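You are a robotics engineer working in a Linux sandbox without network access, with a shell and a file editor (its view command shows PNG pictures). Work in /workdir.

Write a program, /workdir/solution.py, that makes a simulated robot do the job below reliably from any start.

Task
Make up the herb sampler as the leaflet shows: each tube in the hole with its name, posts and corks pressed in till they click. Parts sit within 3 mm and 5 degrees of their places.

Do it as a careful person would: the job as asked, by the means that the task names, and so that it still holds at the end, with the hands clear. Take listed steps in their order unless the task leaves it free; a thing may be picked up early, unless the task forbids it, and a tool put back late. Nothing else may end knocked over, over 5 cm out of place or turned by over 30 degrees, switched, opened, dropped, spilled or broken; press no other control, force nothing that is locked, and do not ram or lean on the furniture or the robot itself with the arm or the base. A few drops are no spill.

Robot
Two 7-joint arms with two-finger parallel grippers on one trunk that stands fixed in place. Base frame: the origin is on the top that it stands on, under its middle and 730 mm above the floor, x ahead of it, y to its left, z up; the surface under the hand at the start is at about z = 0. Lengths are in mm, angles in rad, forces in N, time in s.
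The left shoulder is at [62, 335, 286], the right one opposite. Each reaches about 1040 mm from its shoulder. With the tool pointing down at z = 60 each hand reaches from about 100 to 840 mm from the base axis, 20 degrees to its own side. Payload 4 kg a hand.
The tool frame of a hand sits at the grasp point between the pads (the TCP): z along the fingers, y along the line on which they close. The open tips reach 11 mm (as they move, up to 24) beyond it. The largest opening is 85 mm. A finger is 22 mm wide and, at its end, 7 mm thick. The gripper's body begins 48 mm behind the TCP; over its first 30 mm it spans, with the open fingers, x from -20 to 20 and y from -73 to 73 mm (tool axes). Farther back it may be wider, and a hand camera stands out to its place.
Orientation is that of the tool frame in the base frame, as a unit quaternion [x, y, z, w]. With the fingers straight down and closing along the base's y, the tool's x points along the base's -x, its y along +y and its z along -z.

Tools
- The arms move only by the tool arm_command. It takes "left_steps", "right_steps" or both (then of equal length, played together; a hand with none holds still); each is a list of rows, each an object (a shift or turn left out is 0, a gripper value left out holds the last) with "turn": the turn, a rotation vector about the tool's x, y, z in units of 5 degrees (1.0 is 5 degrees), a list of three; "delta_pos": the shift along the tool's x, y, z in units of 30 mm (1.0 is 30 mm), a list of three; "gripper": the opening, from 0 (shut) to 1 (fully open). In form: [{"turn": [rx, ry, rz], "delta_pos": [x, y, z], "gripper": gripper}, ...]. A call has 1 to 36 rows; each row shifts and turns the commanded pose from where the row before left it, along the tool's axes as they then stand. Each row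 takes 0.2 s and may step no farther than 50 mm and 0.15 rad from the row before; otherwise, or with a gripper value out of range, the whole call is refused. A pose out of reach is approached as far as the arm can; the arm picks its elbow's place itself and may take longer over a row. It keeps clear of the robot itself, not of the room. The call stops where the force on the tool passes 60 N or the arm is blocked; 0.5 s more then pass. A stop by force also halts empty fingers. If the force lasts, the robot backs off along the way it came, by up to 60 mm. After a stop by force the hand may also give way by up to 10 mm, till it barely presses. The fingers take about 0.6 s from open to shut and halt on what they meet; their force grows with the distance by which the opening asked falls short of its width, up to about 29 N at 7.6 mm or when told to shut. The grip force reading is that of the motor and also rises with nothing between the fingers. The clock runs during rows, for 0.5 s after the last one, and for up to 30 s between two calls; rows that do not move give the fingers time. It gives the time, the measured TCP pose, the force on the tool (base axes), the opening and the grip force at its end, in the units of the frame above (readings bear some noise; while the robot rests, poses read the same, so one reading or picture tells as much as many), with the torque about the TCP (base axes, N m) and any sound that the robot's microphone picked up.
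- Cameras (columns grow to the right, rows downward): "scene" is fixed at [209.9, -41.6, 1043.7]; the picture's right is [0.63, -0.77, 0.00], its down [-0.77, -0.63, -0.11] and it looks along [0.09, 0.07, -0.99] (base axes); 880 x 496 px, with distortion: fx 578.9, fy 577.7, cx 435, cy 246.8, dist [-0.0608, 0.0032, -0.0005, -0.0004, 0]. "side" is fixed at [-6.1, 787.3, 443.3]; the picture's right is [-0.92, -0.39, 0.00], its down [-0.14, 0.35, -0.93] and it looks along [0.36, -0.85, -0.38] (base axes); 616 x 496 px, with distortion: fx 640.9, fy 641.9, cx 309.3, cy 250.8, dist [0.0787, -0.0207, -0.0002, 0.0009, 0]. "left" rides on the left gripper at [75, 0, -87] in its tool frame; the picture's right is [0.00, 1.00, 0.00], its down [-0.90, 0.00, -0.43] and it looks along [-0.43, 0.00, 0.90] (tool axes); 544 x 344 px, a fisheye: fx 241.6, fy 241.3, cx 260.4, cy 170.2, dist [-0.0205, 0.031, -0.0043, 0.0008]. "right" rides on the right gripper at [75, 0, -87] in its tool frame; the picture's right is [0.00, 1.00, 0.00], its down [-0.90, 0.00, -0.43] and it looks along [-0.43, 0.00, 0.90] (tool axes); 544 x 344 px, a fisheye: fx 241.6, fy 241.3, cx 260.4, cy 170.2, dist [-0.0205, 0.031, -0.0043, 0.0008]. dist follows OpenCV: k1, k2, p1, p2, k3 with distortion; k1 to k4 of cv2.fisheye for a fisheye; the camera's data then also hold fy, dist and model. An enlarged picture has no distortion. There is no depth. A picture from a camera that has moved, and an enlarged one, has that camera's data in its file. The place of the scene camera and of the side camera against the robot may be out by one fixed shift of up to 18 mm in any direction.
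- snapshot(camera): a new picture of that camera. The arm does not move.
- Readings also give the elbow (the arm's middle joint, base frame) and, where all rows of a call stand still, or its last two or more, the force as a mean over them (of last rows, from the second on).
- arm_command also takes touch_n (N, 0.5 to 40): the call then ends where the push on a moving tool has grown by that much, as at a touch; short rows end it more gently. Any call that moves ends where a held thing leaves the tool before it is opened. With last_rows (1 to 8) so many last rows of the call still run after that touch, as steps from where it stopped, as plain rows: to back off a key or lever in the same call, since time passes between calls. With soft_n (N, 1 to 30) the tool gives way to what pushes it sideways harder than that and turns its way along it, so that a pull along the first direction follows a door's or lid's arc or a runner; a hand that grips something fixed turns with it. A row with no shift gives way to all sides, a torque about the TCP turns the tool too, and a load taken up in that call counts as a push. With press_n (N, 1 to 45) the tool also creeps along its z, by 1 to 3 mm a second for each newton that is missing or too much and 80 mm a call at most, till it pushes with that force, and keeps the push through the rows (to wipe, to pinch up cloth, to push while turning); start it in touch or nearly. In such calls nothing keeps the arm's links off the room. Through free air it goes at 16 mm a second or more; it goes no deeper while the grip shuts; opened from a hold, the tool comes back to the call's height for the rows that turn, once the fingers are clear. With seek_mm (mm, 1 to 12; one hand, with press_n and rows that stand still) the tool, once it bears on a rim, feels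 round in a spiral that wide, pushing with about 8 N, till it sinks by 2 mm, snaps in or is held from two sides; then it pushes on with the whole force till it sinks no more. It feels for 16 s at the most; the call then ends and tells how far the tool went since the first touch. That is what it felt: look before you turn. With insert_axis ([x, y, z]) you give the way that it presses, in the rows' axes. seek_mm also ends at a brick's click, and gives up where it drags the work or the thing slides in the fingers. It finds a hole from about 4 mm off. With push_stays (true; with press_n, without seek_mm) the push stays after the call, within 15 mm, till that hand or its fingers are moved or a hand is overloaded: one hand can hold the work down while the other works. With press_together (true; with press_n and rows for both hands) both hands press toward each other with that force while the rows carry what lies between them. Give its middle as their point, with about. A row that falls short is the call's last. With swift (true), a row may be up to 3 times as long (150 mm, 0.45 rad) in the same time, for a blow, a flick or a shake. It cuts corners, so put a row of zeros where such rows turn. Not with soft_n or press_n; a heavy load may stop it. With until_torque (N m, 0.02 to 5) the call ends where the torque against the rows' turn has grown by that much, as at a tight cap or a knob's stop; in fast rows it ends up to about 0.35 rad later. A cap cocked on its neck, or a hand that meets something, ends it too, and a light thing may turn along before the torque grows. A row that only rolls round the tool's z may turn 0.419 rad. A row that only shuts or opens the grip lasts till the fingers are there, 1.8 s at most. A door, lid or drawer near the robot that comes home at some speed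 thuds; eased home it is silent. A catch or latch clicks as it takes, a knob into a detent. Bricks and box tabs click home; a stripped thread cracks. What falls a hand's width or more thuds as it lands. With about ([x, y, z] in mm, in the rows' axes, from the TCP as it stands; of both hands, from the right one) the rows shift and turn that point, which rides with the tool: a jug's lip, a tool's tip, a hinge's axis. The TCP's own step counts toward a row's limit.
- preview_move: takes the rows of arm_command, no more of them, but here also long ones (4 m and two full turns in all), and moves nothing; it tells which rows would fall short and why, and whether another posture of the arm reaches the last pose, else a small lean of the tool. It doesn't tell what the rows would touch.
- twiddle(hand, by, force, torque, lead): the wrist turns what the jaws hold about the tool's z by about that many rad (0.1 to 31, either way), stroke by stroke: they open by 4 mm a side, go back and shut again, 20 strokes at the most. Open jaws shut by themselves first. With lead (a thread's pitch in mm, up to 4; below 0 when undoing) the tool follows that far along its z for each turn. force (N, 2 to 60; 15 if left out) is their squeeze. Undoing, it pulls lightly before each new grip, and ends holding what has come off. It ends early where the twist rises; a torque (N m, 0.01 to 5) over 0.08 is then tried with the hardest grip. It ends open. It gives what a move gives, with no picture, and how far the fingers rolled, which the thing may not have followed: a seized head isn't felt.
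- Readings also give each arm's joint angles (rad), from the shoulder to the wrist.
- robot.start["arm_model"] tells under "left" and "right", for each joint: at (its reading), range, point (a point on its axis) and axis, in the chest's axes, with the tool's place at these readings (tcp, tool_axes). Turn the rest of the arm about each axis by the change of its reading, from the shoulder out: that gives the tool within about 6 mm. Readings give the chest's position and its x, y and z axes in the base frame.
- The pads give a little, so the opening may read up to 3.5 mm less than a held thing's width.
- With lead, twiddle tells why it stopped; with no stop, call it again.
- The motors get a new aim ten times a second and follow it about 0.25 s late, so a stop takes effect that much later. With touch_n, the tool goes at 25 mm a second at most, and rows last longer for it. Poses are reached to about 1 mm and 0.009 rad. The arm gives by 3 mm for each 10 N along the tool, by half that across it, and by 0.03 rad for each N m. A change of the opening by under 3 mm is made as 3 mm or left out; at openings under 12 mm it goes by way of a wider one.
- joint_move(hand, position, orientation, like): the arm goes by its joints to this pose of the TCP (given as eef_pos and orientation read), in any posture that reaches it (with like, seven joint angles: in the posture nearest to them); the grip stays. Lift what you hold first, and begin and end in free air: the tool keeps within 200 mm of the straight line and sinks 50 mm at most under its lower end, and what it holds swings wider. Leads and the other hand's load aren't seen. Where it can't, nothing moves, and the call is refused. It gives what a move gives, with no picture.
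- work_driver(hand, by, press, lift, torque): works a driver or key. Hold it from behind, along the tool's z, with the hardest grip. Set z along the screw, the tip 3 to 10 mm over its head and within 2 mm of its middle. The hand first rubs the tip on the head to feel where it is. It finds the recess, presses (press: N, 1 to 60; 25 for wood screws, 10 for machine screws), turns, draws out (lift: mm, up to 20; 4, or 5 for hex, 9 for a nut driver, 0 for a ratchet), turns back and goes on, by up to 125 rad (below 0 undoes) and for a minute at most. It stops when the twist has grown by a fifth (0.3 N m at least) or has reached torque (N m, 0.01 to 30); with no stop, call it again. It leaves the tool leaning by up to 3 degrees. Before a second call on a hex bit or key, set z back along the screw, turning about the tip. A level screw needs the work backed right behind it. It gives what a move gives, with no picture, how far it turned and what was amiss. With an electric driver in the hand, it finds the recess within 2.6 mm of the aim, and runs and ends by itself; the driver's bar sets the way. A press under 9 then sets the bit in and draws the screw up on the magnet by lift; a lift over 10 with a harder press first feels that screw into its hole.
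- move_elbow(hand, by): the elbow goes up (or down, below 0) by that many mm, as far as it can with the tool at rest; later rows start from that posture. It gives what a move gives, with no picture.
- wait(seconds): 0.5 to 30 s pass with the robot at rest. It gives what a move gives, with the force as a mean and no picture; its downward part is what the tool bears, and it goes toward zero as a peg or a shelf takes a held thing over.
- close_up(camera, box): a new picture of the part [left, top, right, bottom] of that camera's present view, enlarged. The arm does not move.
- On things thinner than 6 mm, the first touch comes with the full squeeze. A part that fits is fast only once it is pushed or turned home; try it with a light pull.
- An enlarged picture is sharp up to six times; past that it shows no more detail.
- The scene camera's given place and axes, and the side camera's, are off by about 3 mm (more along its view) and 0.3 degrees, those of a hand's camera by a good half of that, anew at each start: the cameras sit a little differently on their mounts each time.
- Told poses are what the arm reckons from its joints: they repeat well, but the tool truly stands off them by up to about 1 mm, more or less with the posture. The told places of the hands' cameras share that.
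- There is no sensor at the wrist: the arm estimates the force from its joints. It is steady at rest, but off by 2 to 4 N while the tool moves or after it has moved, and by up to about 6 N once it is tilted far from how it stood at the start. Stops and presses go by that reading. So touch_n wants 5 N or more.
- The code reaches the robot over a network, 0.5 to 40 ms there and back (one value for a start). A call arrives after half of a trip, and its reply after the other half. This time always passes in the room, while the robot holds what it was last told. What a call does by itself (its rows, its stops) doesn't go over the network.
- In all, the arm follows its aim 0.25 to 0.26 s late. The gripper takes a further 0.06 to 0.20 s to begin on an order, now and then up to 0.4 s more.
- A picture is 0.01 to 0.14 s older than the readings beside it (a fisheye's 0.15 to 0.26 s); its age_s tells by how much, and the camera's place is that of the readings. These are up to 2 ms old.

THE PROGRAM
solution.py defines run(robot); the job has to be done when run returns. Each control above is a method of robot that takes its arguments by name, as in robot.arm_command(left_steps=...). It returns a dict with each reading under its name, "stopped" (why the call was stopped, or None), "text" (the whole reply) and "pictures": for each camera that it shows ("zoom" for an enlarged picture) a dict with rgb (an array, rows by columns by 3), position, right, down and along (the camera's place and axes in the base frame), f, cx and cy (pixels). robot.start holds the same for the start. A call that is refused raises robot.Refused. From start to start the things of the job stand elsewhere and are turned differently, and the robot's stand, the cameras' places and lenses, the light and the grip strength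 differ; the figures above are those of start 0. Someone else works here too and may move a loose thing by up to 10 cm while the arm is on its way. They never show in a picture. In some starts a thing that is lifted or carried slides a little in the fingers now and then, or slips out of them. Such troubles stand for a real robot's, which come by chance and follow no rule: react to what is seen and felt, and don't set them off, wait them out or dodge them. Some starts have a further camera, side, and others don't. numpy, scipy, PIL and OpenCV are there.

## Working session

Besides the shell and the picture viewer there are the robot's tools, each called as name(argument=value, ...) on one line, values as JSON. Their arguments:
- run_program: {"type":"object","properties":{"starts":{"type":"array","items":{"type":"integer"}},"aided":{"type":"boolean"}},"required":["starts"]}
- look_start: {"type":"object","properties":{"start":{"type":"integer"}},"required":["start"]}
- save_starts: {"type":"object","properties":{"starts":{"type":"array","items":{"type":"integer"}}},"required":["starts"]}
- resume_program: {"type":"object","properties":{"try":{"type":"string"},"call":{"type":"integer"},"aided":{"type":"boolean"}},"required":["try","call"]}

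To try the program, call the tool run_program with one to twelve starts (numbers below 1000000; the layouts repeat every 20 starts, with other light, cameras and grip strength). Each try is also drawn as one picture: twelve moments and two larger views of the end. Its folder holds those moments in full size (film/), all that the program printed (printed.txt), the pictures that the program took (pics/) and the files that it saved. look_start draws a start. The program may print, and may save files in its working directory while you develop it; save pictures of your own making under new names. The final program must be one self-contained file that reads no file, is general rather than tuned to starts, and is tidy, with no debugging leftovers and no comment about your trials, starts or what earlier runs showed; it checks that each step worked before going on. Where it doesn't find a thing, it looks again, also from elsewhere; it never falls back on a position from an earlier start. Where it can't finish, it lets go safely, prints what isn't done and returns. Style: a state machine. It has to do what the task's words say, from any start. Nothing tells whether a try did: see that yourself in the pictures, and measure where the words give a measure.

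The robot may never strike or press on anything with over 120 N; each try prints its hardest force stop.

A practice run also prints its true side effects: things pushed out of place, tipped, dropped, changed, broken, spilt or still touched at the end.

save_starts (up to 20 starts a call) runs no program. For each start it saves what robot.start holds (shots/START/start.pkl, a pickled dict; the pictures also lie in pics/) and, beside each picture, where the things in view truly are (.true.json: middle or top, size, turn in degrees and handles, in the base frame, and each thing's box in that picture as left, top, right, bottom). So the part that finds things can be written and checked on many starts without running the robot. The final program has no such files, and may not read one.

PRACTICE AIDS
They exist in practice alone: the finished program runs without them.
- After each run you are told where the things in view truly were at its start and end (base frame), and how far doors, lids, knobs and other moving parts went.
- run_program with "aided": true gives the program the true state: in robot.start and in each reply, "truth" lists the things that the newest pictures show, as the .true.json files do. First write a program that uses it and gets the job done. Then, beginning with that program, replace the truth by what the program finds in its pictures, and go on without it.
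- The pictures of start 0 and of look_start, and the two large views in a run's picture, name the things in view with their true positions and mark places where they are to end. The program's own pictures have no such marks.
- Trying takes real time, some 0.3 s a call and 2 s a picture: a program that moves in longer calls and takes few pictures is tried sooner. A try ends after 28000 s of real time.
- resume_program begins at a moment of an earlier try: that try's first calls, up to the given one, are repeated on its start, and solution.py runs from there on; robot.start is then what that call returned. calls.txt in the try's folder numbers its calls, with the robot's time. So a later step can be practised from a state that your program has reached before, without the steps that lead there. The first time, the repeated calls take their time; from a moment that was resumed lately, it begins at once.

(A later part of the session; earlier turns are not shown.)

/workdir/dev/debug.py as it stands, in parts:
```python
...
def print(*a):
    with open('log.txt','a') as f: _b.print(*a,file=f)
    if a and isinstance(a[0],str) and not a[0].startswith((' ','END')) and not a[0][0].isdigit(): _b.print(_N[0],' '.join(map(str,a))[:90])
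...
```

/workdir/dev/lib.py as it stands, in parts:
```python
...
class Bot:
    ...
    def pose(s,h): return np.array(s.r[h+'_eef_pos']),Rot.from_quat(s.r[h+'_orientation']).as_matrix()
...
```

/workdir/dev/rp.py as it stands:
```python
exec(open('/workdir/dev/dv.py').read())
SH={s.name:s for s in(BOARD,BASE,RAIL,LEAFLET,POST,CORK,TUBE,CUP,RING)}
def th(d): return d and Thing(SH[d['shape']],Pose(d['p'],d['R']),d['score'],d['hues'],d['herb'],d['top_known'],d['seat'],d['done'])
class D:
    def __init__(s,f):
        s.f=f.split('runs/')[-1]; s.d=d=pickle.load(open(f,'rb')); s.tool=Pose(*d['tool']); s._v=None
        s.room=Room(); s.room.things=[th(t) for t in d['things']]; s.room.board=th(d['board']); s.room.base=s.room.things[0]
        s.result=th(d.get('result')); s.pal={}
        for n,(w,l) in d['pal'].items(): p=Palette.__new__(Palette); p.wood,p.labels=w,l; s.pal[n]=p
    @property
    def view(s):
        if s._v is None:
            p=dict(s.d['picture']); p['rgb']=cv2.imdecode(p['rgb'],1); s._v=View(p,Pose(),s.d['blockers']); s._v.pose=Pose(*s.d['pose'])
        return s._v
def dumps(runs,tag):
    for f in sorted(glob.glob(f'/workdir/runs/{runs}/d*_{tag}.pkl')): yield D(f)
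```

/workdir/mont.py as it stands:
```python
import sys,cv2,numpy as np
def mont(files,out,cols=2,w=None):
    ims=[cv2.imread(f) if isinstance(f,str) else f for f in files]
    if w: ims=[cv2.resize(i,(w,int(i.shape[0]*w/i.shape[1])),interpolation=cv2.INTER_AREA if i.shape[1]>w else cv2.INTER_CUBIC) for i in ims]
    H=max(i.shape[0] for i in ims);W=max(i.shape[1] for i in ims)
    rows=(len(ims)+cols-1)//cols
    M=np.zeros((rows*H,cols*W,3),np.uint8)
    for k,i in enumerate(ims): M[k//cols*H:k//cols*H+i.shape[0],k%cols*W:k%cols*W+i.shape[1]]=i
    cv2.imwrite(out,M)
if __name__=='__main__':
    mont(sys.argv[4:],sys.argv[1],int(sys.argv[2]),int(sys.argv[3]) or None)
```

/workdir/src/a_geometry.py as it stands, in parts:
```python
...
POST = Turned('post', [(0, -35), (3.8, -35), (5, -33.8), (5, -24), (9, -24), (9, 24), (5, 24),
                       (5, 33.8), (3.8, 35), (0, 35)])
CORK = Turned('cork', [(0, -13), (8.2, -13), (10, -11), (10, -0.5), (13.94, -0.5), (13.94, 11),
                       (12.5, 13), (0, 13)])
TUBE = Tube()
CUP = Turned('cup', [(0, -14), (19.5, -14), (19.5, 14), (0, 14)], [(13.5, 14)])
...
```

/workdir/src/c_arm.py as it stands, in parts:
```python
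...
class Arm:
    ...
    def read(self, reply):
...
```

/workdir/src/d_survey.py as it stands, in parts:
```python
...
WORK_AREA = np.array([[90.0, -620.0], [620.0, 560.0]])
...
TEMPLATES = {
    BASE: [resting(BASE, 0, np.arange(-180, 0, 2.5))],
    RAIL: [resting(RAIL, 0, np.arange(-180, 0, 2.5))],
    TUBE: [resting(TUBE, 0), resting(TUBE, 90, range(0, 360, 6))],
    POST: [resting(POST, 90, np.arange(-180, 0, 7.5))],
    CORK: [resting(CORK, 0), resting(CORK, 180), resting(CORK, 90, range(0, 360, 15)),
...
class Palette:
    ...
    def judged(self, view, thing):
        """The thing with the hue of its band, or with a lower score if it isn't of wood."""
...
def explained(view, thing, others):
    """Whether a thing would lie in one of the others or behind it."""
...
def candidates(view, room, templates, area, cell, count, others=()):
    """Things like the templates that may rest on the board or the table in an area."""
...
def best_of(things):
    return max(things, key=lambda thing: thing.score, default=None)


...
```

run_program(starts=[136,201,208,213])

```text
start 136: the program ran to its end; ended at 765 s after 669 calls; force stops 0; side effects: none; picture: runs/033_start136/film.png
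truly, at the start (base frame, mm): rack rail middle [340.0, 40.0, 16.0], turned -90.0 degrees; mint tube middle [280.0, 240.0, 68.0], turned -120.0 degrees; camomile tube middle [210.0, 360.0, 68.0], turned -105.0 degrees; hibiscus tube middle [280.0, 300.0, 68.0], turned -90.0 degrees; lavender tube middle [210.0, 300.0, 68.0], turned -75.0 degrees; marigold tube middle [210.0, 240.0, 68.0], turned -60.0 degrees; rack post middle [333.0, -118.0, 19.0], turned 123.0 degrees; rack post middle [287.0, -258.0, 19.0], turned -105.0 degrees; cork stopper middle [370.0, -206.0, 23.0], turned -106.0 degrees; cork stopper middle [415.0, -258.0, 13.0], turned 78.0 degrees; cork stopper middle [218.0, -282.0, 23.0], turned -90.0 degrees; cork stopper middle [414.0, -131.0, 13.0], turned -100.0 degrees; cork stopper middle [339.0, -315.0, 23.0], turned 3.0 degrees; herb sampler leaflet middle [570.0, 8.0, 133.0], turned -89.0 degrees; sampler board middle [280.0, 40.0, 19.0], turned -90.0 degrees; rack base middle [220.0, 40.0, 21.0], turned -90.0 degrees
truly, at the end (base frame, mm): rack rail middle [221.0, 42.0, 86.0], turned -90.0 degrees; mint tube middle [220.0, 126.0, 78.0], turned -150.0 degrees; camomile tube middle [221.0, 84.0, 78.0], turned 151.0 degrees; hibiscus tube middle [221.0, 41.0, 78.0], turned -134.0 degrees; lavender tube middle [222.0, 0.0, 78.0], turned -59.0 degrees; marigold tube middle [221.0, -42.0, 78.0], turned 29.0 degrees; rack post middle [220.0, 160.0, 56.0], turned -72.0 degrees; rack post middle [221.0, -76.0, 56.0], turned 37.0 degrees; cork stopper middle [221.0, -42.0, 136.0], turned -76.0 degrees; cork stopper middle [221.0, 84.0, 136.0], turned 74.0 degrees; cork stopper middle [220.0, 126.0, 136.0], turned 118.0 degrees; cork stopper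 middle [222.0, 0.0, 136.0], turned 72.0 degrees; cork stopper middle [221.0, 41.0, 136.0], turned -56.0 degrees

start 201: the program ran to its end; ended at 690 s after 600 calls; force stops 0; side effects: none; picture: runs/033_start201/film.png
truly, at the start (base frame, mm): rack rail middle [390.0, -10.0, 16.0], turned -90.0 degrees; mint tube middle [330.0, 190.0, 68.0], turned -120.0 degrees; camomile tube middle [260.0, 310.0, 68.0], turned -105.0 degrees; hibiscus tube middle [330.0, 250.0, 68.0], turned -90.0 degrees; lavender tube middle [260.0, 250.0, 68.0], turned -75.0 degrees; marigold tube middle [260.0, 190.0, 68.0], turned -60.0 degrees; rack post middle [438.0, -151.0, 19.0], turned 106.0 degrees; rack post middle [315.0, -296.0, 19.0], turned 116.0 degrees; cork stopper middle [370.0, -237.0, 23.0], turned 92.0 degrees; cork stopper middle [362.0, -328.0, 23.0], turned -114.0 degrees; cork stopper middle [433.0, -286.0, 23.0], turned 21.0 degrees; cork stopper middle [320.0, -210.0, 23.0], turned -90.0 degrees; cork stopper middle [461.0, -345.0, 13.0], turned 89.0 degrees; herb sampler leaflet middle [615.0, 34.0, 133.0], turned -92.0 degrees; sampler board middle [330.0, -10.0, 19.0], turned -90.0 degrees; rack base middle [270.0, -10.0, 21.0], turned -90.0 degrees
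truly, at the end (base frame, mm): rack rail middle [268.0, -9.0, 86.0], turned -90.0 degrees; mint tube middle [267.0, 75.0, 78.0], turned -135.0 degrees; camomile tube middle [268.0, 32.0, 78.0], turned 165.0 degrees; hibiscus tube middle [268.0, -10.0, 78.0], turned -76.0 degrees; lavender tube middle [269.0, -52.0, 78.0], turned 15.0 degrees; marigold tube middle [269.0, -94.0, 78.0], turned 30.0 degrees; rack post middle [268.0, 108.0, 56.0], turned -35.0 degrees; rack post middle [268.0, -128.0, 56.0], turned 14.0 degrees; cork stopper middle [267.0, 75.0, 136.0], turned 30.0 degrees; cork stopper middle [268.0, -52.0, 136.0], turned -68.0 degrees; cork stopper middle [269.0, -94.0, 136.0], turned 95.0 degrees; cork stopper middle [268.0, -10.0, 136.0], turned -162.0 degrees; cork stopper middle [268.0, 32.0, 136.0], turned 15.0 degrees
67 approach: the left arm did not get to [ 371. -269.   85.]

start 208: the program ran to its end; ended at 978 s after 816 calls; force stops 0; side effects: none; picture: runs/033_start208/film.png
truly, at the start (base frame, mm): rack rail middle [340.0, 90.0, 16.0], turned -90.0 degrees; mint tube middle [280.0, 290.0, 68.0], turned -120.0 degrees; camomile tube middle [210.0, 410.0, 68.0], turned -105.0 degrees; hibiscus tube middle [280.0, 350.0, 68.0], turned -90.0 degrees; lavender tube middle [210.0, 350.0, 68.0], turned -75.0 degrees; marigold tube middle [210.0, 290.0, 68.0], turned -60.0 degrees; rack post middle [283.0, 30.0, 19.0], turned 153.0 degrees; rack post middle [259.0, -258.0, 19.0], turned -151.0 degrees; cork stopper middle [228.0, -133.0, 23.0], turned 85.0 degrees; cork stopper middle [376.0, -261.0, 23.0], turned -4.0 degrees; cork stopper middle [343.0, -138.0, 23.0], turned -162.0 degrees; cork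 stopper middle [461.0, -112.0, 13.0], turned 19.0 degrees; cork stopper middle [310.0, -218.0, 23.0], turned 157.0 degrees; herb sampler leaflet middle [565.0, 19.0, 133.0], turned -87.0 degrees; sampler board middle [280.0, 90.0, 19.0], turned -90.0 degrees; rack base middle [220.0, 90.0, 21.0], turned -90.0 degrees
truly, at the end (base frame, mm): rack rail middle [221.0, 91.0, 86.0], turned -90.0 degrees; mint tube middle [221.0, 175.0, 78.0], turned -150.0 degrees; camomile tube middle [221.0, 133.0, 78.0], turned 151.0 degrees; hibiscus tube middle [221.0, 91.0, 78.0], turned -149.0 degrees; lavender tube middle [222.0, 48.0, 78.0], turned -166.0 degrees; marigold tube middle [221.0, 6.0, 78.0], turned 45.0 degrees; rack post middle [221.0, 208.0, 56.0], turned -24.0 degrees; rack post middle [221.0, -28.0, 56.0], turned 50.0 degrees; cork stopper middle [221.0, 133.0, 136.0], turned -35.0 degrees; cork stopper middle [222.0, 48.0, 136.0], turned -95.0 degrees; cork stopper middle [221.0, 6.0, 136.0], turned 47.0 degrees; cork stopper middle [221.0, 175.0, 136.0], turned 88.0 degrees; cork stopper middle [221.0, 91.0, 136.0], turned 67.0 degrees
72 approach: the post is not where it was
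95 approach: the post is not where it was

start 213: the program ran to its end; ended at 852 s after 725 calls; force stops 0; side effects: none; picture: runs/033_start213/film.png
truly, at the start (base frame, mm): rack rail middle [407.0, 188.0, 16.0], turned -98.0 degrees; mint tube middle [330.0, 290.0, 68.0], turned -120.0 degrees; camomile tube middle [260.0, 410.0, 68.0], turned -105.0 degrees; hibiscus tube middle [330.0, 350.0, 68.0], turned -90.0 degrees; lavender tube middle [260.0, 350.0, 68.0], turned -75.0 degrees; marigold tube middle [260.0, 290.0, 68.0], turned -60.0 degrees; rack post middle [386.0, -132.0, 19.0], turned -136.0 degrees; rack post middle [267.0, -323.0, 9.0], turned 89.0 degrees; cork stopper middle [325.0, -164.0, 23.0], turned 95.0 degrees; cork stopper middle [446.0, -221.0, 23.0], turned -40.0 degrees; cork stopper middle [336.0, -288.0, 14.0], turned 180.0 degrees; cork stopper middle [335.0, -50.0, 23.0], turned 2.0 degrees; cork stopper middle [302.0, -116.0, 23.0], turned 168.0 degrees; herb sampler leaflet middle [576.0, 36.0, 133.0], turned -94.0 degrees; sampler board middle [330.0, 90.0, 19.0], turned -90.0 degrees; rack base middle [270.0, 90.0, 21.0], turned -90.0 degrees
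truly, at the end (base frame, mm): rack rail middle [269.0, 91.0, 86.0], turned -90.0 degrees; mint tube middle [269.0, 175.0, 78.0], turned -134.0 degrees; camomile tube middle [268.0, 134.0, 78.0], turned 151.0 degrees; hibiscus tube middle [269.0, 92.0, 78.0], turned -134.0 degrees; lavender tube middle [270.0, 50.0, 78.0], turned -164.0 degrees; marigold tube middle [270.0, 8.0, 78.0], turned -59.0 degrees; rack post middle [268.0, 209.0, 56.0], turned 66.0 degrees; rack post middle [270.0, -27.0, 56.0], turned -78.0 degrees; cork stopper middle [269.0, 92.0, 136.0], turned -55.0 degrees; cork stopper middle [270.0, 50.0, 136.0], turned -100.0 degrees; cork stopper middle [269.0, 175.0, 136.0], turned -113.0 degrees; cork stopper middle [270.0, 8.0, 136.0], turned 49.0 degrees; cork stopper middle [268.0, 134.0, 136.0], turned 63.0 degrees
544 grasp: the fingers did not get hold of the cork
```

```bash
cd /workdir && python3 dev/pokes.py '033*'; sed -n '14,50p' runs/033_start201/log.txt | cut -c1-160 | grep -v '^       F'; echo; sed -n '14,75p' runs/033_start208/log.txt | cut -c1-160| grep -v '^       F'; echo; grep -n -B22 -A14 'did not get hold' runs/033_start213/log.txt | cut -c1-160| grep -v '       F'
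```

```text
post 10 ok 10
rail 4 ok 4
tube 21 ok 21
cork 23 ok 20
    cork [ 460.2 -346.8   13. ] tilt 0.0 az 0 sc 0.57 
20 t10 c14 CALIBRATE
    fix [ 1.56  3.08 -6.82] [array([-0.96,  1.39,  1.06]), array([ 0.07,  3.02, -1.92])] base [270.2  -9.2  21. ] tilt 0.0 az -90 sc 0.94 board [331.2  -9.    5
58 t72 c16 CHOOSE
    plan 17.0 left [ 337.9 -285.3   37.9] (26,38) open 32 post [ 316.2 -295.6   19. ] tilt 90.0 az -154 sc 0.79 herb None
58 t72 c18 APPROACH
      refused joint_move it found no way there; nothing moved
      refused joint_move it found no way there; nothing moved
       joint_move
      refused joint_move it found no way there; nothing moved
approach: the left arm did not get to [ 371. -269.   85.]
67 t84 c18 RECOVER
68 t84 c18 SURVEY
    rail [391.4  -9.2  16. ] tilt 0.0 az -90 sc 0.94 
    tube [331.2 190.8  67.5] tilt 0.0 az 0 sc 0.62 [  4.  74. 130. 141.  95.]
    tube [261.4 311.   67.5] tilt 0.0 az 0 sc 0.61 [ 77.   1.  57. 146.  22.]
    tube [331.3 250.9  67.5] tilt 0.0 az 0 sc 0.58 [134.  57.   0.  89.  36.]
    tube [261.4 250.8  67.5] tilt 0.0 az 0 sc 0.52 [136. 146.  90.   0. 125.]
    tube [265.2 194.2  67.5] tilt 0.0 az 0 sc 0.51 [ 94.  17.  40. 129.   4.]
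    post [ 316.2 -295.7   19. ] tilt 90.0 az -155 sc 0.79 
    cork [ 370.8 -236.1   23. ] tilt 0.0 az 0 sc 0.75 
    cork [ 362.7 -327.1   23. ] tilt 0.0 az 0 sc 0.75 
    cork [ 320.8 -209.1   23. ] tilt 0.0 az 0 sc 0.69 
    cork [ 433.8 -285.1   23. ] tilt 0.0 az 0 sc 0.68 
    post [ 438.8 -150.7   19. ] tilt 90.0 az -164 sc 0.66 
    cork [ 461.8 -343.7   13. ] tilt 0.0 az 0 sc 0.57 
80 t84 c30 CALIBRATE
    fix [ 1.56  3.08 -6.82] [array([-0.96,  1.39,  1.06]), array([ 0.07,  3.02, -1.92])] base [271.1  -9.1  21. ] tilt 0.0 az -90 sc 0.94 board [331.2  -9.    5
80 t84 c30 CHOOSE
    plan 19.9 right [ 314.6 -296.4   38.2] (-155,-15) open 32 post [ 316.2 -295.7   19. ] tilt 90.0 az -155 sc 0.79 herb None
80 t84 c33 APPROACH
    seen post [ 315.7 -296.7   18.9] tilt 90.0 az -155 sc 0.82 moved [-0.5 -1.  -0.1] 
    plan 19.9 right [ 314.1 -297.4   38.1] (-155,-15) open 32 post [ 315.7 -296.7   18.9] tilt 90.0 az -155 sc 0.79 herb None
86 t107 c35 GRASP
    feel 10N from [ 8.03  3.43 30.78] to [-0.87 -0.17  0.18] 
93 t116 c35 CARRY

    post [281.1  26.1  19. ] tilt 90.0 az -120 sc 0.49 
21 t11 c14 CALIBRATE
    fix [ 2.39  5.08 -0.67] [array([ 0.04,  1.17, -4.14]), array([1.01, 1.56, 0.68])] base [220.   90.5  21. ] tilt 0.0 az -90 sc 0.93 board [280.9  90.5   5. ]
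63 t67 c15 CHOOSE
    plan 7.6 left [291.6  45.   37.9] (60,38) open 32 post [283.5  31.2  19. ] tilt 90.0 az -120 sc 0.49 herb None
63 t67 c16 APPROACH
    seen post [264.2  51.4  19. ] tilt 90.0 az -90 sc 0.28 moved [-19.3  20.2  -0. ] 
approach: the post is not where it was
72 t85 c17 RECOVER
74 t88 c17 SURVEY
    rail [341.2  90.6  16. ] tilt 0.0 az -90 sc 0.90 
    tube [211.5 411.   67.5] tilt 0.0 az 0 sc 0.64 [ 73.   0.  53. 144.  20.]
    tube [211.4 291.1  67.5] tilt 0.0 az 0 sc 0.60 [ 89.  16.  37. 128.   4.]
    tube [281.4 350.8  67.5] tilt 0.0 az 0 sc 0.58 [124.  52.   2.  92.  32.]
    tube [281.4 290.9  67.5] tilt 0.0 az 0 sc 0.57 [ 11.  62. 115. 154.  82.]
    tube [211.4 351.   67.5] tilt 0.0 az 0 sc 0.56 [166. 122.  68.  23. 102.]
    cork [ 343.7 -137.5   23. ] tilt 0.0 az 0 sc 0.76 
    cork [ 310.7 -217.6   23. ] tilt 0.0 az 0 sc 0.74 
    cork [ 228.7 -132.4   23. ] tilt 0.0 az 0 sc 0.69 
    post [ 258.8 -259.4   19. ] tilt 90.0 az -34 sc 0.67 
    cork [ 457.2 -109.4   13. ] tilt 0.0 az 0 sc 0.64 
    cork [ 376.8 -261.    23. ] tilt 0.0 az 0 sc 0.63 
    post [286.5  79.8  19. ] tilt 90.0 az -119 sc 0.48 
90 t92 c30 CALIBRATE
    fix [ 2.39  5.08 -0.67] [array([ 0.04,  1.17, -4.14]), array([1.01, 1.56, 0.68])] base [221.   90.8  21. ] tilt 0.0 az -90 sc 0.93 board [280.9  90.5   5. ]
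90 t92 c30 CHOOSE
    plan 8.7 left [294.2  93.8  37.9] (61,38) open 32 post [286.5  79.8  19. ] tilt 90.0 az -119 sc 0.48 herb None
90 t92 c31 APPROACH
    seen post [286.7  78.6  19.1] tilt 90.0 az -118 sc 0.43 moved [ 0.2 -1.1  0.1] 
approach: the post is not where it was
95 t111 c31 RECOVER
97 t113 c31 SURVEY
    rail [341.2  90.6  16. ] tilt 0.0 az -90 sc 0.90 
    tube [211.5 411.   67.5] tilt 0.0 az 0 sc 0.63 [ 72.   0.  53. 144.  20.]
    tube [211.4 291.1  67.5] tilt 0.0 az 0 sc 0.60 [ 89.  17.  37. 127.   3.]
    tube [281.4 290.9  67.5] tilt 0.0 az 0 sc 0.58 [ 10.  62. 116. 154.  82.]
    tube [281.4 350.8  67.5] tilt 0.0 az 0 sc 0.57 [123.  50.   3.  94.  30.]
    tube [211.4 351.   67.5] tilt 0.0 az 0 sc 0.57 [165. 123.  69.  21. 103.]
    cork [ 343.7 -137.5   23. ] tilt 0.0 az 0 sc 0.76 
    cork [ 310.7 -217.6   23. ] tilt 0.0 az 0 sc 0.73 
    cork [ 228.6 -132.4   23. ] tilt 0.0 az 0 sc 0.69 
    post [ 258.8 -259.4   19. ] tilt 90.0 az -34 sc 0.65 
    cork [ 457.2 -109.4   13. ] tilt 0.0 az 0 sc 0.65 
    cork [ 376.8 -261.    23. ] tilt 0.0 az 0 sc 0.63 
113 t117 c44 CALIBRATE
    fix [ 2.39  5.08 -0.67] [array([ 0.04,  1.17, -4.14]), array([1.01, 1.56, 0.68])] base [221.   90.8  21. ] tilt 0.0 az -90 sc 0.93 board [280.9  90.5   5. ]
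113 t117 c44 CHOOSE
113 t117 c44 INSPECT
113 t117 c44 CHOOSE
113 t117 c44 SEARCH
    rail [341.2  90.6  16. ] tilt 0.0 az -90 sc 0.90 
    tube [211.5 411.   67.5] tilt 0.0 az 0 sc 0.63 [ 72.   0.  53. 144.  20.]
    tube [211.4 291.1  67.5] tilt 0.0 az 0 sc 0.60 [ 89.  17.  37. 127.   3.]
    tube [281.4 290.9  67.5] tilt 0.0 az 0 sc 0.58 [ 10.  62. 116. 154.  82.]
    tube [281.4 350.8  67.5] tilt 0.0 az 0 sc 0.57 [123.  50.   3.  94.  30.]
    tube [211.4 351.   67.5] tilt 0.0 az 0 sc 0.57 [165. 123.  69.  21. 103.]
    cork [ 343.7 -137.5   23. ] tilt 0.0 az 0 sc 0.76 
    cork [ 310.7 -217.6   23. ] tilt 0.0 az 0 sc 0.73 
    cork [ 228.6 -132.4   23. ] tilt 0.0 az 0 sc 0.69 
    post [ 258.8 -259.4   19. ] tilt 90.0 az -34 sc 0.65 
    cork [ 457.2 -109.4   13. ] tilt 0.0 az 0 sc 0.65 
    cork [ 376.8 -261.    23. ] tilt 0.0 az 0 sc 0.63 

263-    feel 10N from [ 2.54  8.18 31.22] to [ 0.34 -0.82 -0.88] 
264-508 t609 c61 CARRY
265-    placing 0.7 seat 2 [269.   86.3 158. ] (-255,-15)
266-    load w27.9 [-0.48  0.29 -0.09] [ 0.  -0.2 -0. ] sc 0.59 
267-513 t616 c61 INSERT
268-    rack [0.37 0.06 0.  ] 0.01 deg sc 0.77
269-    mouth [-0.62  0.26 -0.18] sc 0.57
271-    feel 8N from [-0.43  0.39 21.64] to [-0.13 -0.11  7.74] TOUCH
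272-523 t626 c62 CHOOSE
273-523 t626 c62 PRESS
274-       heard: snap
276-    feel 26N from [-0.25  0.14 22.91] to [ 1.15  1.64 13.11] 
277-532 t637 c62 CHOOSE
278-    plan 1.4 right [ 306.6 -117.8   45.4] (-180,-15) open 42 cork [ 302.  -117.8   23. ] tilt 0.0 az 0 sc 0.74 herb None
279-532 t637 c62 APPROACH
280-    seen cork [ 300.9 -116.7   22.7] tilt 0.0 az 0 sc 0.61 moved [-1.1  1.1 -0.3] 
281-    plan 1.3 right [ 305.5 -116.7   45.1] (-180,-15) open 42 cork [ 300.9 -116.7   22.7] tilt 0.0 az 0 sc 0.74 herb None
282-537 t642 c64 GRASP
284-    feel 10N from [ 8.19  0.17 31.08] to [-0.61  0.77 -0.02] 
285:grasp: the fingers did not get hold of the cork
286-544 t651 c64 RECOVER
287-546 t653 c64 SURVEY
288-    cork [ 270.1 -172.2   23. ] tilt 0.0 az 0 sc 0.73 
289-    cork [ 336.2 -289.6   13.9] tilt 90.0 az -90 sc 0.64 
290-566 t657 c72 CALIBRATE
291-    fix [-5.86 -3.26 -7.23] [array([ 1.48,  1.83, -3.69]), array([ 0.04,  0.43, -1.29])] base [269.6  89.5  21. ] tilt 0.0 az -90 sc 0.95 board [330.3  88.3
292-566 t657 c72 CHOOSE
293-    plan 1.8 right [ 274.1 -169.9   45.4] (-150,-15) open 42 cork [ 270.1 -172.2   23. ] tilt 0.0 az 0 sc 0.73 herb None
294-566 t657 c72 APPROACH
295-    seen cork [ 269.3 -171.5   22.9] tilt 0.0 az 0 sc 0.54 moved [-0.7  0.7 -0.1] 
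296-    plan 1.7 right [ 273.3 -169.2   45.3] (-150,-15) open 42 cork [ 269.3 -171.5   22.9] tilt 0.0 az 0 sc 0.73 herb None
297-571 t671 c74 GRASP
299-    feel 10N from [ 6.68  4.23 30.66] to [-0.22 -0.37  0.16] 
```

View /tmp/pokes.png

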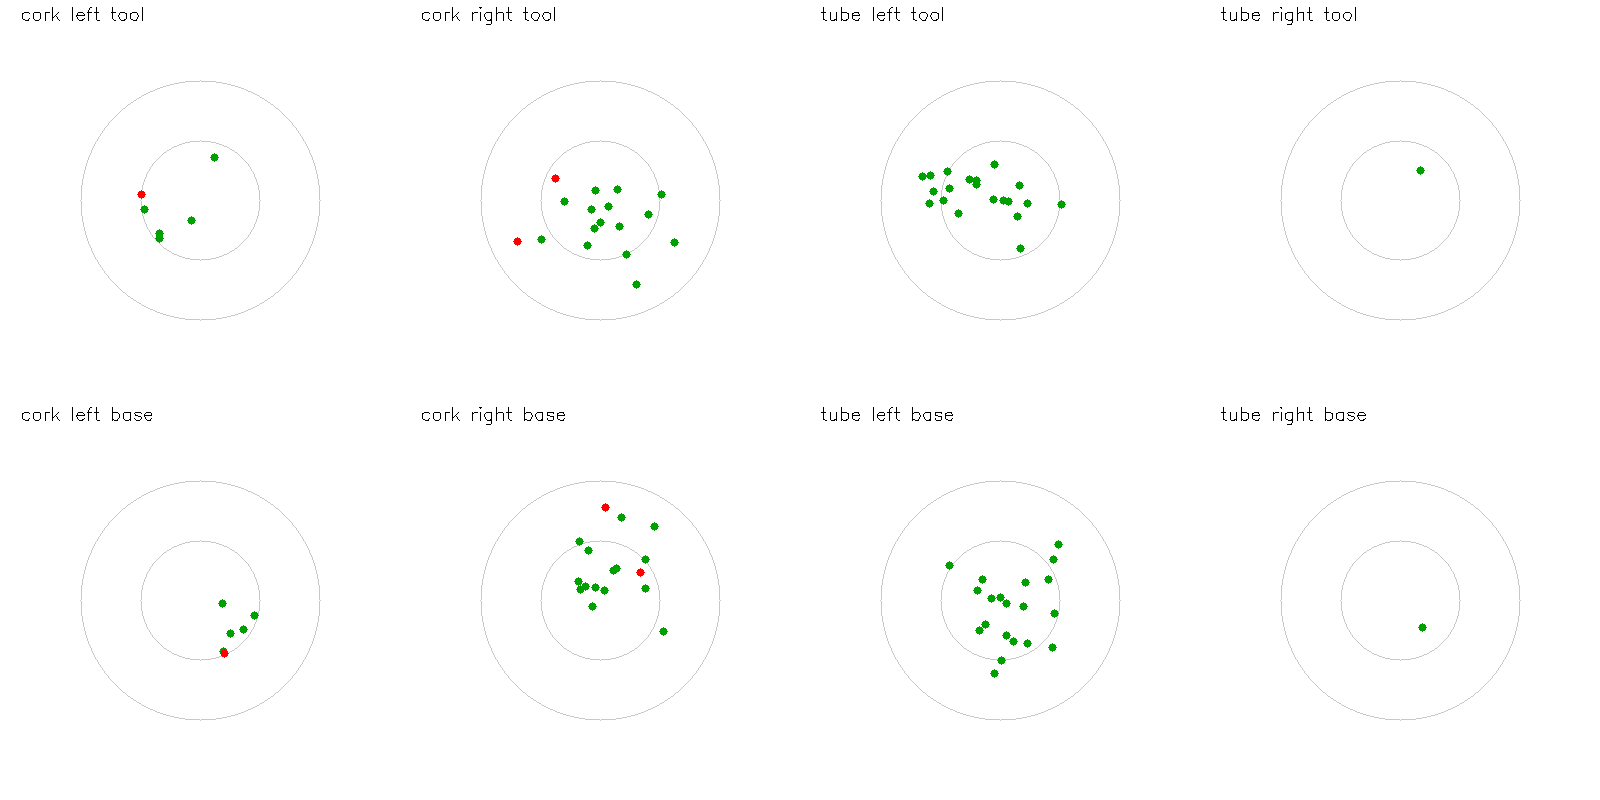

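```bash
cd /workdir && ls runs/033_start208 | grep '^v' | head -12; sed -n '76,100p' runs/033_start208/log.txt | cut -c1-160| grep -v '^       F'; sed -n '525,533p' runs/033_start213/calls.txt | cut -c1-260; cat dev/vv.sh
```

```text
v001_stock.jpg
v002_seen.jpg
v003_stock.jpg
v004_seen.jpg
v005_stock.jpg
v006_stock.jpg
v007_stock.jpg
v008_stock.jpg
v009_stock.jpg
v010_stock.jpg
v011_stock.jpg
v012_stock.jpg
    rail [341.2  90.6  16. ] tilt 0.0 az -90 sc 0.90 
    tube [211.5 411.   67.5] tilt 0.0 az 0 sc 0.63 [ 72.   0.  53. 144.  20.]
    tube [211.4 291.1  67.5] tilt 0.0 az 0 sc 0.60 [ 89.  17.  37. 127.   3.]
    tube [281.4 290.9  67.5] tilt 0.0 az 0 sc 0.58 [ 10.  62. 116. 154.  82.]
    tube [281.4 350.8  67.5] tilt 0.0 az 0 sc 0.57 [123.  50.   3.  94.  30.]
    tube [211.4 351.   67.5] tilt 0.0 az 0 sc 0.57 [165. 123.  69.  21. 103.]
    cork [ 343.7 -137.5   23. ] tilt 0.0 az 0 sc 0.76 
    cork [ 310.7 -217.6   23. ] tilt 0.0 az 0 sc 0.73 
    cork [ 228.6 -132.4   23. ] tilt 0.0 az 0 sc 0.69 
    post [ 258.8 -259.4   19. ] tilt 90.0 az -34 sc 0.65 
    cork [ 457.2 -109.4   13. ] tilt 0.0 az 0 sc 0.65 
    cork [ 376.8 -261.    23. ] tilt 0.0 az 0 sc 0.63 
    rail [341.2  90.6  16. ] tilt 0.0 az -90 sc 0.90 
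    tube [211.5 411.   67.5] tilt 0.0 az 0 sc 0.63 [ 72.   0.  53. 144.  20.]
    tube [211.4 291.1  67.5] tilt 0.0 az 0 sc 0.60 [ 89.  17.  37. 127.   3.]
    tube [281.4 290.9  67.5] tilt 0.0 az 0 sc 0.58 [ 10.  62. 116. 154.  82.]
    tube [281.4 350.8  67.5] tilt 0.0 az 0 sc 0.57 [123.  50.   3.  94.  30.]
    tube [211.4 351.   67.5] tilt 0.0 az 0 sc 0.57 [165. 123.  69.  21. 103.]
    cork [ 343.7 -137.5   23. ] tilt 0.0 az 0 sc 0.76 
    cork [ 310.7 -217.6   23. ] tilt 0.0 az 0 sc 0.73 
    cork [ 228.6 -132.4   23. ] tilt 0.0 az 0 sc 0.69 
    post [ 258.8 -259.4   19. ] tilt 90.0 az -34 sc 0.65 
    cork [ 457.2 -109.4   13. ] tilt 0.0 az 0 sc 0.65 
    cork [ 376.8 -261.    23. ] tilt 0.0 az 0 sc 0.63 
    rail [341.2  90.6  16. ] tilt 0.0 az -90 sc 0.90 
525 627.4 s move_elbow
526 628.9 s arm_command
527 629.9 s move_elbow
528 630.6 s arm_command
529 631.4 s arm_command
530 635.3 s arm_command
531 636.0 s arm_command
532 636.8 s arm_command
533 637.3 s preview_move
#!/bin/bash
# montage of the overlay pictures of a run: vv.sh RUN GLOB [cols] [width]
cd /workdir/runs/$1; python3 /workdir/mont.py /workdir/pics/a.png ${3:-4} ${4:-420} $(ls v*.jpg | grep -E "$2" | head -${P:-16})
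```

```bash
cd /workdir && dev/vv.sh 033_start208 'v00[1-4]' 2 700; grep -E 'SEARCH|CHOOSE|plan|seen|post \[|SURVEY' runs/033_start208/log.txt | sed -n '12,60p' | cut -c1-140
```

```text
97 t113 c31 SURVEY
    post [ 258.8 -259.4   19. ] tilt 90.0 az -34 sc 0.65 
113 t117 c44 CHOOSE
113 t117 c44 CHOOSE
113 t117 c44 SEARCH
    post [ 258.8 -259.4   19. ] tilt 90.0 az -34 sc 0.65 
    post [ 258.8 -259.4   19. ] tilt 90.0 az -34 sc 0.65 
    post [ 258.8 -259.4   19. ] tilt 90.0 az -34 sc 0.65 
    post [ 258.8 -259.4   19. ] tilt 90.0 az -34 sc 0.65 
    post [ 258.8 -259.4   19. ] tilt 90.0 az -34 sc 0.65 
    post [ 258.8 -259.4   19. ] tilt 90.0 az -34 sc 0.65 
    post [ 258.8 -259.4   19. ] tilt 90.0 az -34 sc 0.65 
    post [ 258.8 -259.4   19. ] tilt 90.0 az -34 sc 0.65 
    post [ 258.8 -259.4   19. ] tilt 90.0 az -34 sc 0.65 
186 t205 c49 CHOOSE
    plan 16.5 left [ 239.  -245.9   37.9] (-214,38) open 32 post [ 258.8 -259.4   19. ] tilt 90.0 az -34 sc 0.65 herb None
    seen post [ 257.2 -261.    18.8] tilt 90.0 az -34 sc 0.75 moved [-1.6 -1.6 -0.2] 
    plan 16.1 left [ 237.4 -247.5   37.6] (-214,38) open 32 post [ 257.2 -261.    18.8] tilt 90.0 az -34 sc 0.65 herb None
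212 t238 c51 CHOOSE
219 t249 c51 CHOOSE
    plan 22.1 left [225.7 190.2  66.8] (-255,-45) open 32 post [221.3 206.4  56. ] tilt 180.0 az -90 sc 0.60 herb None
    seen post [222.1 206.5  55.7] tilt 180.0 az -90 sc 0.64 moved [ 0.8  0.  -0.3] 
    plan 22.0 left [230.5 191.9  66.4] (-240,-45) open 32 post [222.1 206.5  55.7] tilt 180.0 az -90 sc 0.60 herb None
243 t281 c58 CHOOSE
    plan 3.1 left [450.9 393.1  26.9] (90,-45) open 32 post [450.9 410.6   9. ] tilt 90.0 az -90 sc 0.64 herb None
    seen post [452.  411.1   8.5] tilt 90.0 az -90 sc 0.73 moved [ 1.1  0.6 -0.5] 
    plan 2.9 left [451.9 393.7  26.4] (90,-45) open 32 post [452.  411.1   8.5] tilt 90.0 az -90 sc 0.64 herb None
277 t317 c60 CHOOSE
284 t326 c60 CHOOSE
291 t337 c60 CHOOSE
291 t337 c60 SURVEY
    post [286.5  79.8  19. ] tilt 90.0 az -119 sc 0.48 
307 t340 c76 CHOOSE
    plan 6.7 left [283.6  74.5  37.9] (-119,38) open 32 post [286.5  79.8  19. ] tilt 90.0 az -119 sc 0.48 herb None
    seen post [287.8  76.5  19.1] tilt 90.0 az -118 sc 0.56 moved [ 1.3 -3.3  0.1] 
    plan 6.5 left [285.   71.2  38. ] (-118,38) open 32 post [287.8  76.5  19.1] tilt 90.0 az -118 sc 0.48 herb None
332 t387 c78 CHOOSE
340 t400 c78 CHOOSE
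345 t408 c78 CHOOSE
    plan 1.8 right [341.2  69.6  34.3] (-90,0) open 56 rail [341.2  90.6  16. ] tilt 0.0 az -90 sc 0.91 herb None
    seen rail [340.   90.1  16.2] tilt 0.0 az -90 sc 0.95 moved [-1.2 -0.5  0.2] 
    plan 1.5 right [340.   69.1  34.5] (-90,0) open 56 rail [340.   90.1  16.2] tilt 0.0 az -90 sc 0.91 herb None
373 t438 c79 CHOOSE
380 t445 c79 CHOOSE
    plan 1.2 left [284.4 351.6 117. ] (-165,-15) open 39 tube [281.4 350.8  67.5] tilt 0.0 az 0 sc 0.58 herb 2
    seen tube [281.1 350.6  67.4] tilt 0.0 az 0 sc 0.62 moved [-0.3 -0.2 -0.1] [126.  53.   1.  89.  34.]
    plan 1.1 left [284.1 351.4 116.9] (-165,-15) open 39 tube [281.1 350.6  67.4] tilt 0.0 az 0 sc 0.58 herb 2
409 t482 c82 CHOOSE
    plan 1.6 left [284.4 290.1 117. ] (-195,-15) open 39 tube [281.4 290.9  67.5] tilt 0.0 az 0 sc 0.57 herb 0
```

View /workdir/pics/a.png

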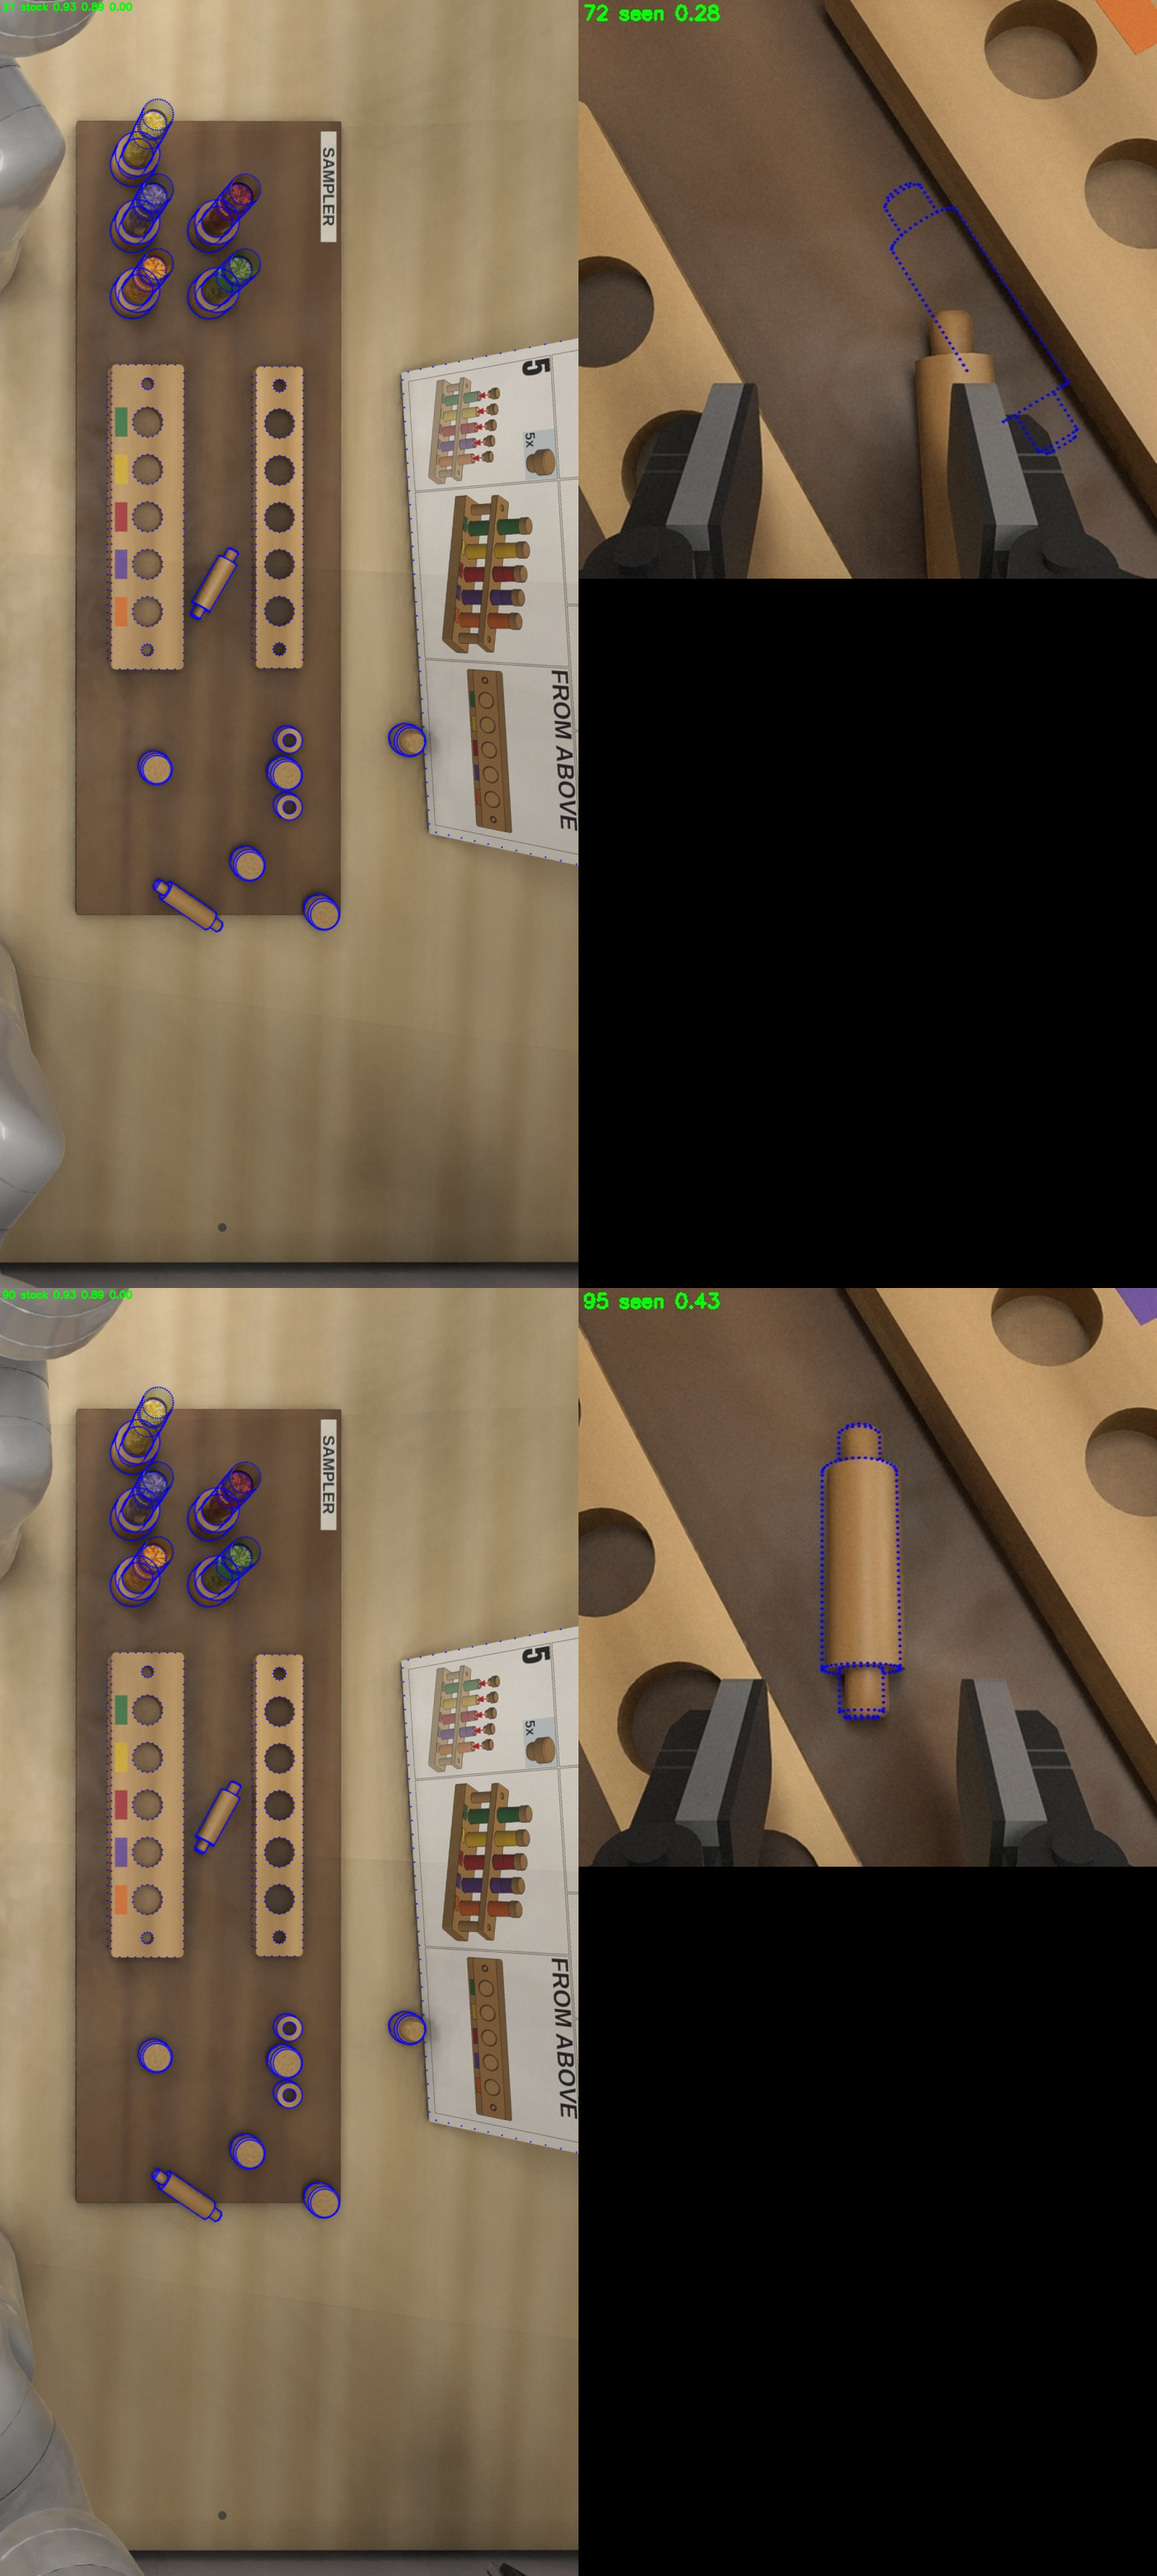

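```bash
cd /workdir && cat > /tmp/sc.py <<'E'
import re,glob,collections,numpy as np
S=collections.defaultdict(list)
for f in sorted(glob.glob('/workdir/runs/02[7-9]*/log.txt')+glob.glob('/workdir/runs/03*/log.txt')):
    first=True
    for l in open(f):
        if 'CALIBRATE' in l: first=False
        m=re.match(r'    (seen )?(post|cork|tube|rail) \[.*?\] tilt ([\d.]+) az \S+ sc ([\d.]+)',l)
        if m and (m.group(1) or first): S[(m.group(1) or 'scene',m.group(2),round(float(m.group(3))))].append((float(m.group(4)),f.split('/')[-2][-3:]))
        m=re.match(r'    (load|mouth|rack) .* sc ([\d.]+)',l)
        if m: S[(m.group(1),'',0)].append((float(m.group(2)),f.split('/')[-2][-3:]))
for k in sorted(S):
    v=sorted(S[k]); print(k,len(v),'med %.2f'%v[len(v)//2][0],' '.join('%.2f/%s'%x for x in v[:6]))
E
python3 /tmp/sc.py
cat > /tmp/fp.py <<'E'
exec(open('/workdir/dev/rp.py').read())
import collections
out=collections.defaultdict(list)
for run in sorted(glob.glob('/workdir/runs/03[1-3]*')):
    d=D(sorted(glob.glob(run+'/d*_stock.pkl'))[0]); v=d.view; room=d.room
    r=[]
    for shape in (POST,CORK,TUBE):
        others=[t for t in room.things if (shape,t.shape)!=(TUBE,CUP)]
        c=[d.pal['scene'].judged(v,t) for t in candidates(v,room,TEMPLATES[shape],WORK_AREA,1.2,5,others)]
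        c=[t for t in c if not explained(v,t,others)]
        b=best_of(c); r.append(b and '%s %.2f %s'%(shape.name,b.score,b.pose.p.round()))
    print(run[-3:],*r,flush=True)
E
timeout 550 python3 /tmp/fp.py
```

```text
('load', '', 0) 456 med 0.62 0.45/105 0.45/108 0.45/118 0.46/119 0.47/105 0.47/114
('mouth', '', 0) 159 med 0.68 0.57/213 0.60/103 0.60/114 0.61/103 0.61/113 0.61/114
('rack', '', 0) 376 med 0.80 0.16/108 0.22/108 0.58/119 0.59/109 0.60/111 0.60/119
('scene', 'cork', 0) 93 med 0.72 0.55/106 0.55/117 0.57/201 0.61/136 0.62/105 0.63/112
('scene', 'cork', 68) 8 med 0.54 0.47/111 0.48/111 0.50/110 0.52/116 0.54/116 0.54/136
('scene', 'cork', 90) 3 med 0.61 0.57/113 0.61/105 0.63/213
('scene', 'cork', 180) 4 med 0.58 0.53/108 0.53/108 0.58/109 0.64/112
('scene', 'post', 90) 44 med 0.67 0.49/208 0.53/108 0.53/108 0.53/213 0.55/103 0.58/110
('scene', 'rail', 0) 22 med 0.93 0.88/105 0.89/117 0.90/136 0.90/208 0.90/213 0.91/107
('scene', 'tube', 0) 110 med 0.60 0.51/110 0.52/107 0.53/105 0.53/107 0.53/110 0.53/118
('seen ', 'cork', 0) 105 med 0.66 0.54/213 0.57/106 0.57/208 0.59/114 0.59/213 0.60/105
('seen ', 'cork', 68) 8 med 0.66 0.61/111 0.63/119 0.64/110 0.65/116 0.66/116 0.67/136
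('seen ', 'cork', 90) 14 med 0.64 0.51/103 0.58/103 0.60/105 0.61/108 0.61/109 0.62/105
('seen ', 'cork', 180) 9 med 0.60 0.51/106 0.55/208 0.59/106 0.60/108 0.60/109 0.62/112
('seen ', 'post', 90) 113 med 0.75 0.06/117 0.28/208 0.43/208 0.54/136 0.55/115 0.56/119
('seen ', 'post', 180) 21 med 0.63 0.49/111 0.55/213 0.56/117 0.57/118 0.58/113 0.58/119
('seen ', 'rail', 0) 20 med 0.95 0.94/107 0.94/108 0.95/106 0.95/109 0.95/110 0.95/112
('seen ', 'tube', 0) 104 med 0.64 0.53/136 0.58/103 0.58/106 0.59/107 0.59/113 0.59/113
('seen ', 'tube', 6) 2 med 0.62 0.59/136 0.62/117
111 post 0.29 [433. 246.  19.] cork 0.38 [422. 219.  23.] tube 0.39 [240. 237.  68.]
114 post 0.24 [441. 358.  19.] cork 0.25 [431. 331.  23.] tube 0.41 [247. 349.  68.]
115 post 0.38 [435. 402.  19.] cork 0.33 [424. 420.  23.] tube 0.39 [245. 273.  68.]
116 post 0.41 [387. 346.  19.] cork 0.36 [ 586. -572.   14.] tube 0.43 [ 350. -204.   68.]
117 post 0.26 [382. 363.  19.] cork 0.30 [305. 226.  24.] tube 0.44 [476. 206.  13.]
118 post 0.35 [432. 409.  19.] cork 0.36 [422. 428.  23.] tube 0.37 [241. 278.  68.]
119 post 0.23 [426. 352.  19.] cork 0.40 [467. -77.  13.] tube 0.39 [467. -53.  13.]
136 post 0.39 [385. 353.  19.] cork 0.33 [375. 326.  23.] tube 0.39 [195. 342.  68.]
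201 post 0.36 [437. 300.  19.] cork 0.28 [427. 273.  23.] tube 0.42 [248. 290.  68.]
208 post 0.41 [386. 396.  19.] cork 0.35 [308. 294.  24.] tube 0.38 [197. 383.  68.]
213 post 0.34 [443. 403.  19.] cork 0.41 [432. 376.  23.] tube 0.36 [250. 389.  68.]
```

```bash
cd /workdir && for f in $(grep -l 'slipped out' runs/*/log.txt); do d=$(dirname $f); echo "== $d"; grep -B6 -A1 'slipped out' $f | grep -E 'STOP|slipped|placing|RECOVER|GRASP|heard' | cut -c1-120; n=$(grep -A1 'slipped out' $f | grep RECOVER | head -1 | cut -d' ' -f1); [ -f $d/arms.txt ] && awk -v n=$n '$1>=n-3 && $1<=n {print $1,$2,$3,"L",$4,$5,$6,"R",$21,$22,$23}' $d/arms.txt; done; ls runs | wc -l; grep -l . runs/*/log.txt | wc -l
```

```text
== runs/022_start41
178 t220 c20 GRASP
    placing 0.0 seat 0 [269.5 -10.5 104.6] (-270,0)
      STOP stopped in row 2 (left hand): the held thing left the tool; the commanded pose is now the measured one
carry: a rail slipped out of the fingers
186 t228 c20 RECOVER
== runs/027_start105
      STOP stopped in row 23 (right hand): the held thing left the tool; the commanded pose is now the measured one
insert: a tube slipped out of the fingers
403 t498 c46 RECOVER
400 arm_command 2 L 379.7 459.4 299.8 R 267.2 39.4 217.8
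401 arm_command 1 L 379.7 459.4 299.8 R 266.3 41.4 217.5
402 arm_command 1 L 379.7 459.4 299.8 R 266.3 41.5 211.6
403 arm_command 35 L 379.7 459.4 299.8 R 265.7 42.2 161.0
== runs/032_start116
1181 t1255 c182 GRASP
    placing 1.7 seat None [328.1 147.3  39. ] (-60,53)
      STOP stopped in row 16 (right hand): the held thing left the tool; the commanded pose is now the measured one
carry: a cork slipped out of the fingers
1189 t1266 c182 RECOVER
1186 arm_command 1 L 380.0 460.0 298.7 R 424.5 -256.1 32.9
1187 arm_command 2 L 380.0 460.0 298.7 R 424.5 -256.2 78.1
1189 arm_command 19 L 380.1 459.9 298.8 R 346.1 66.7 79.2
64
33
```

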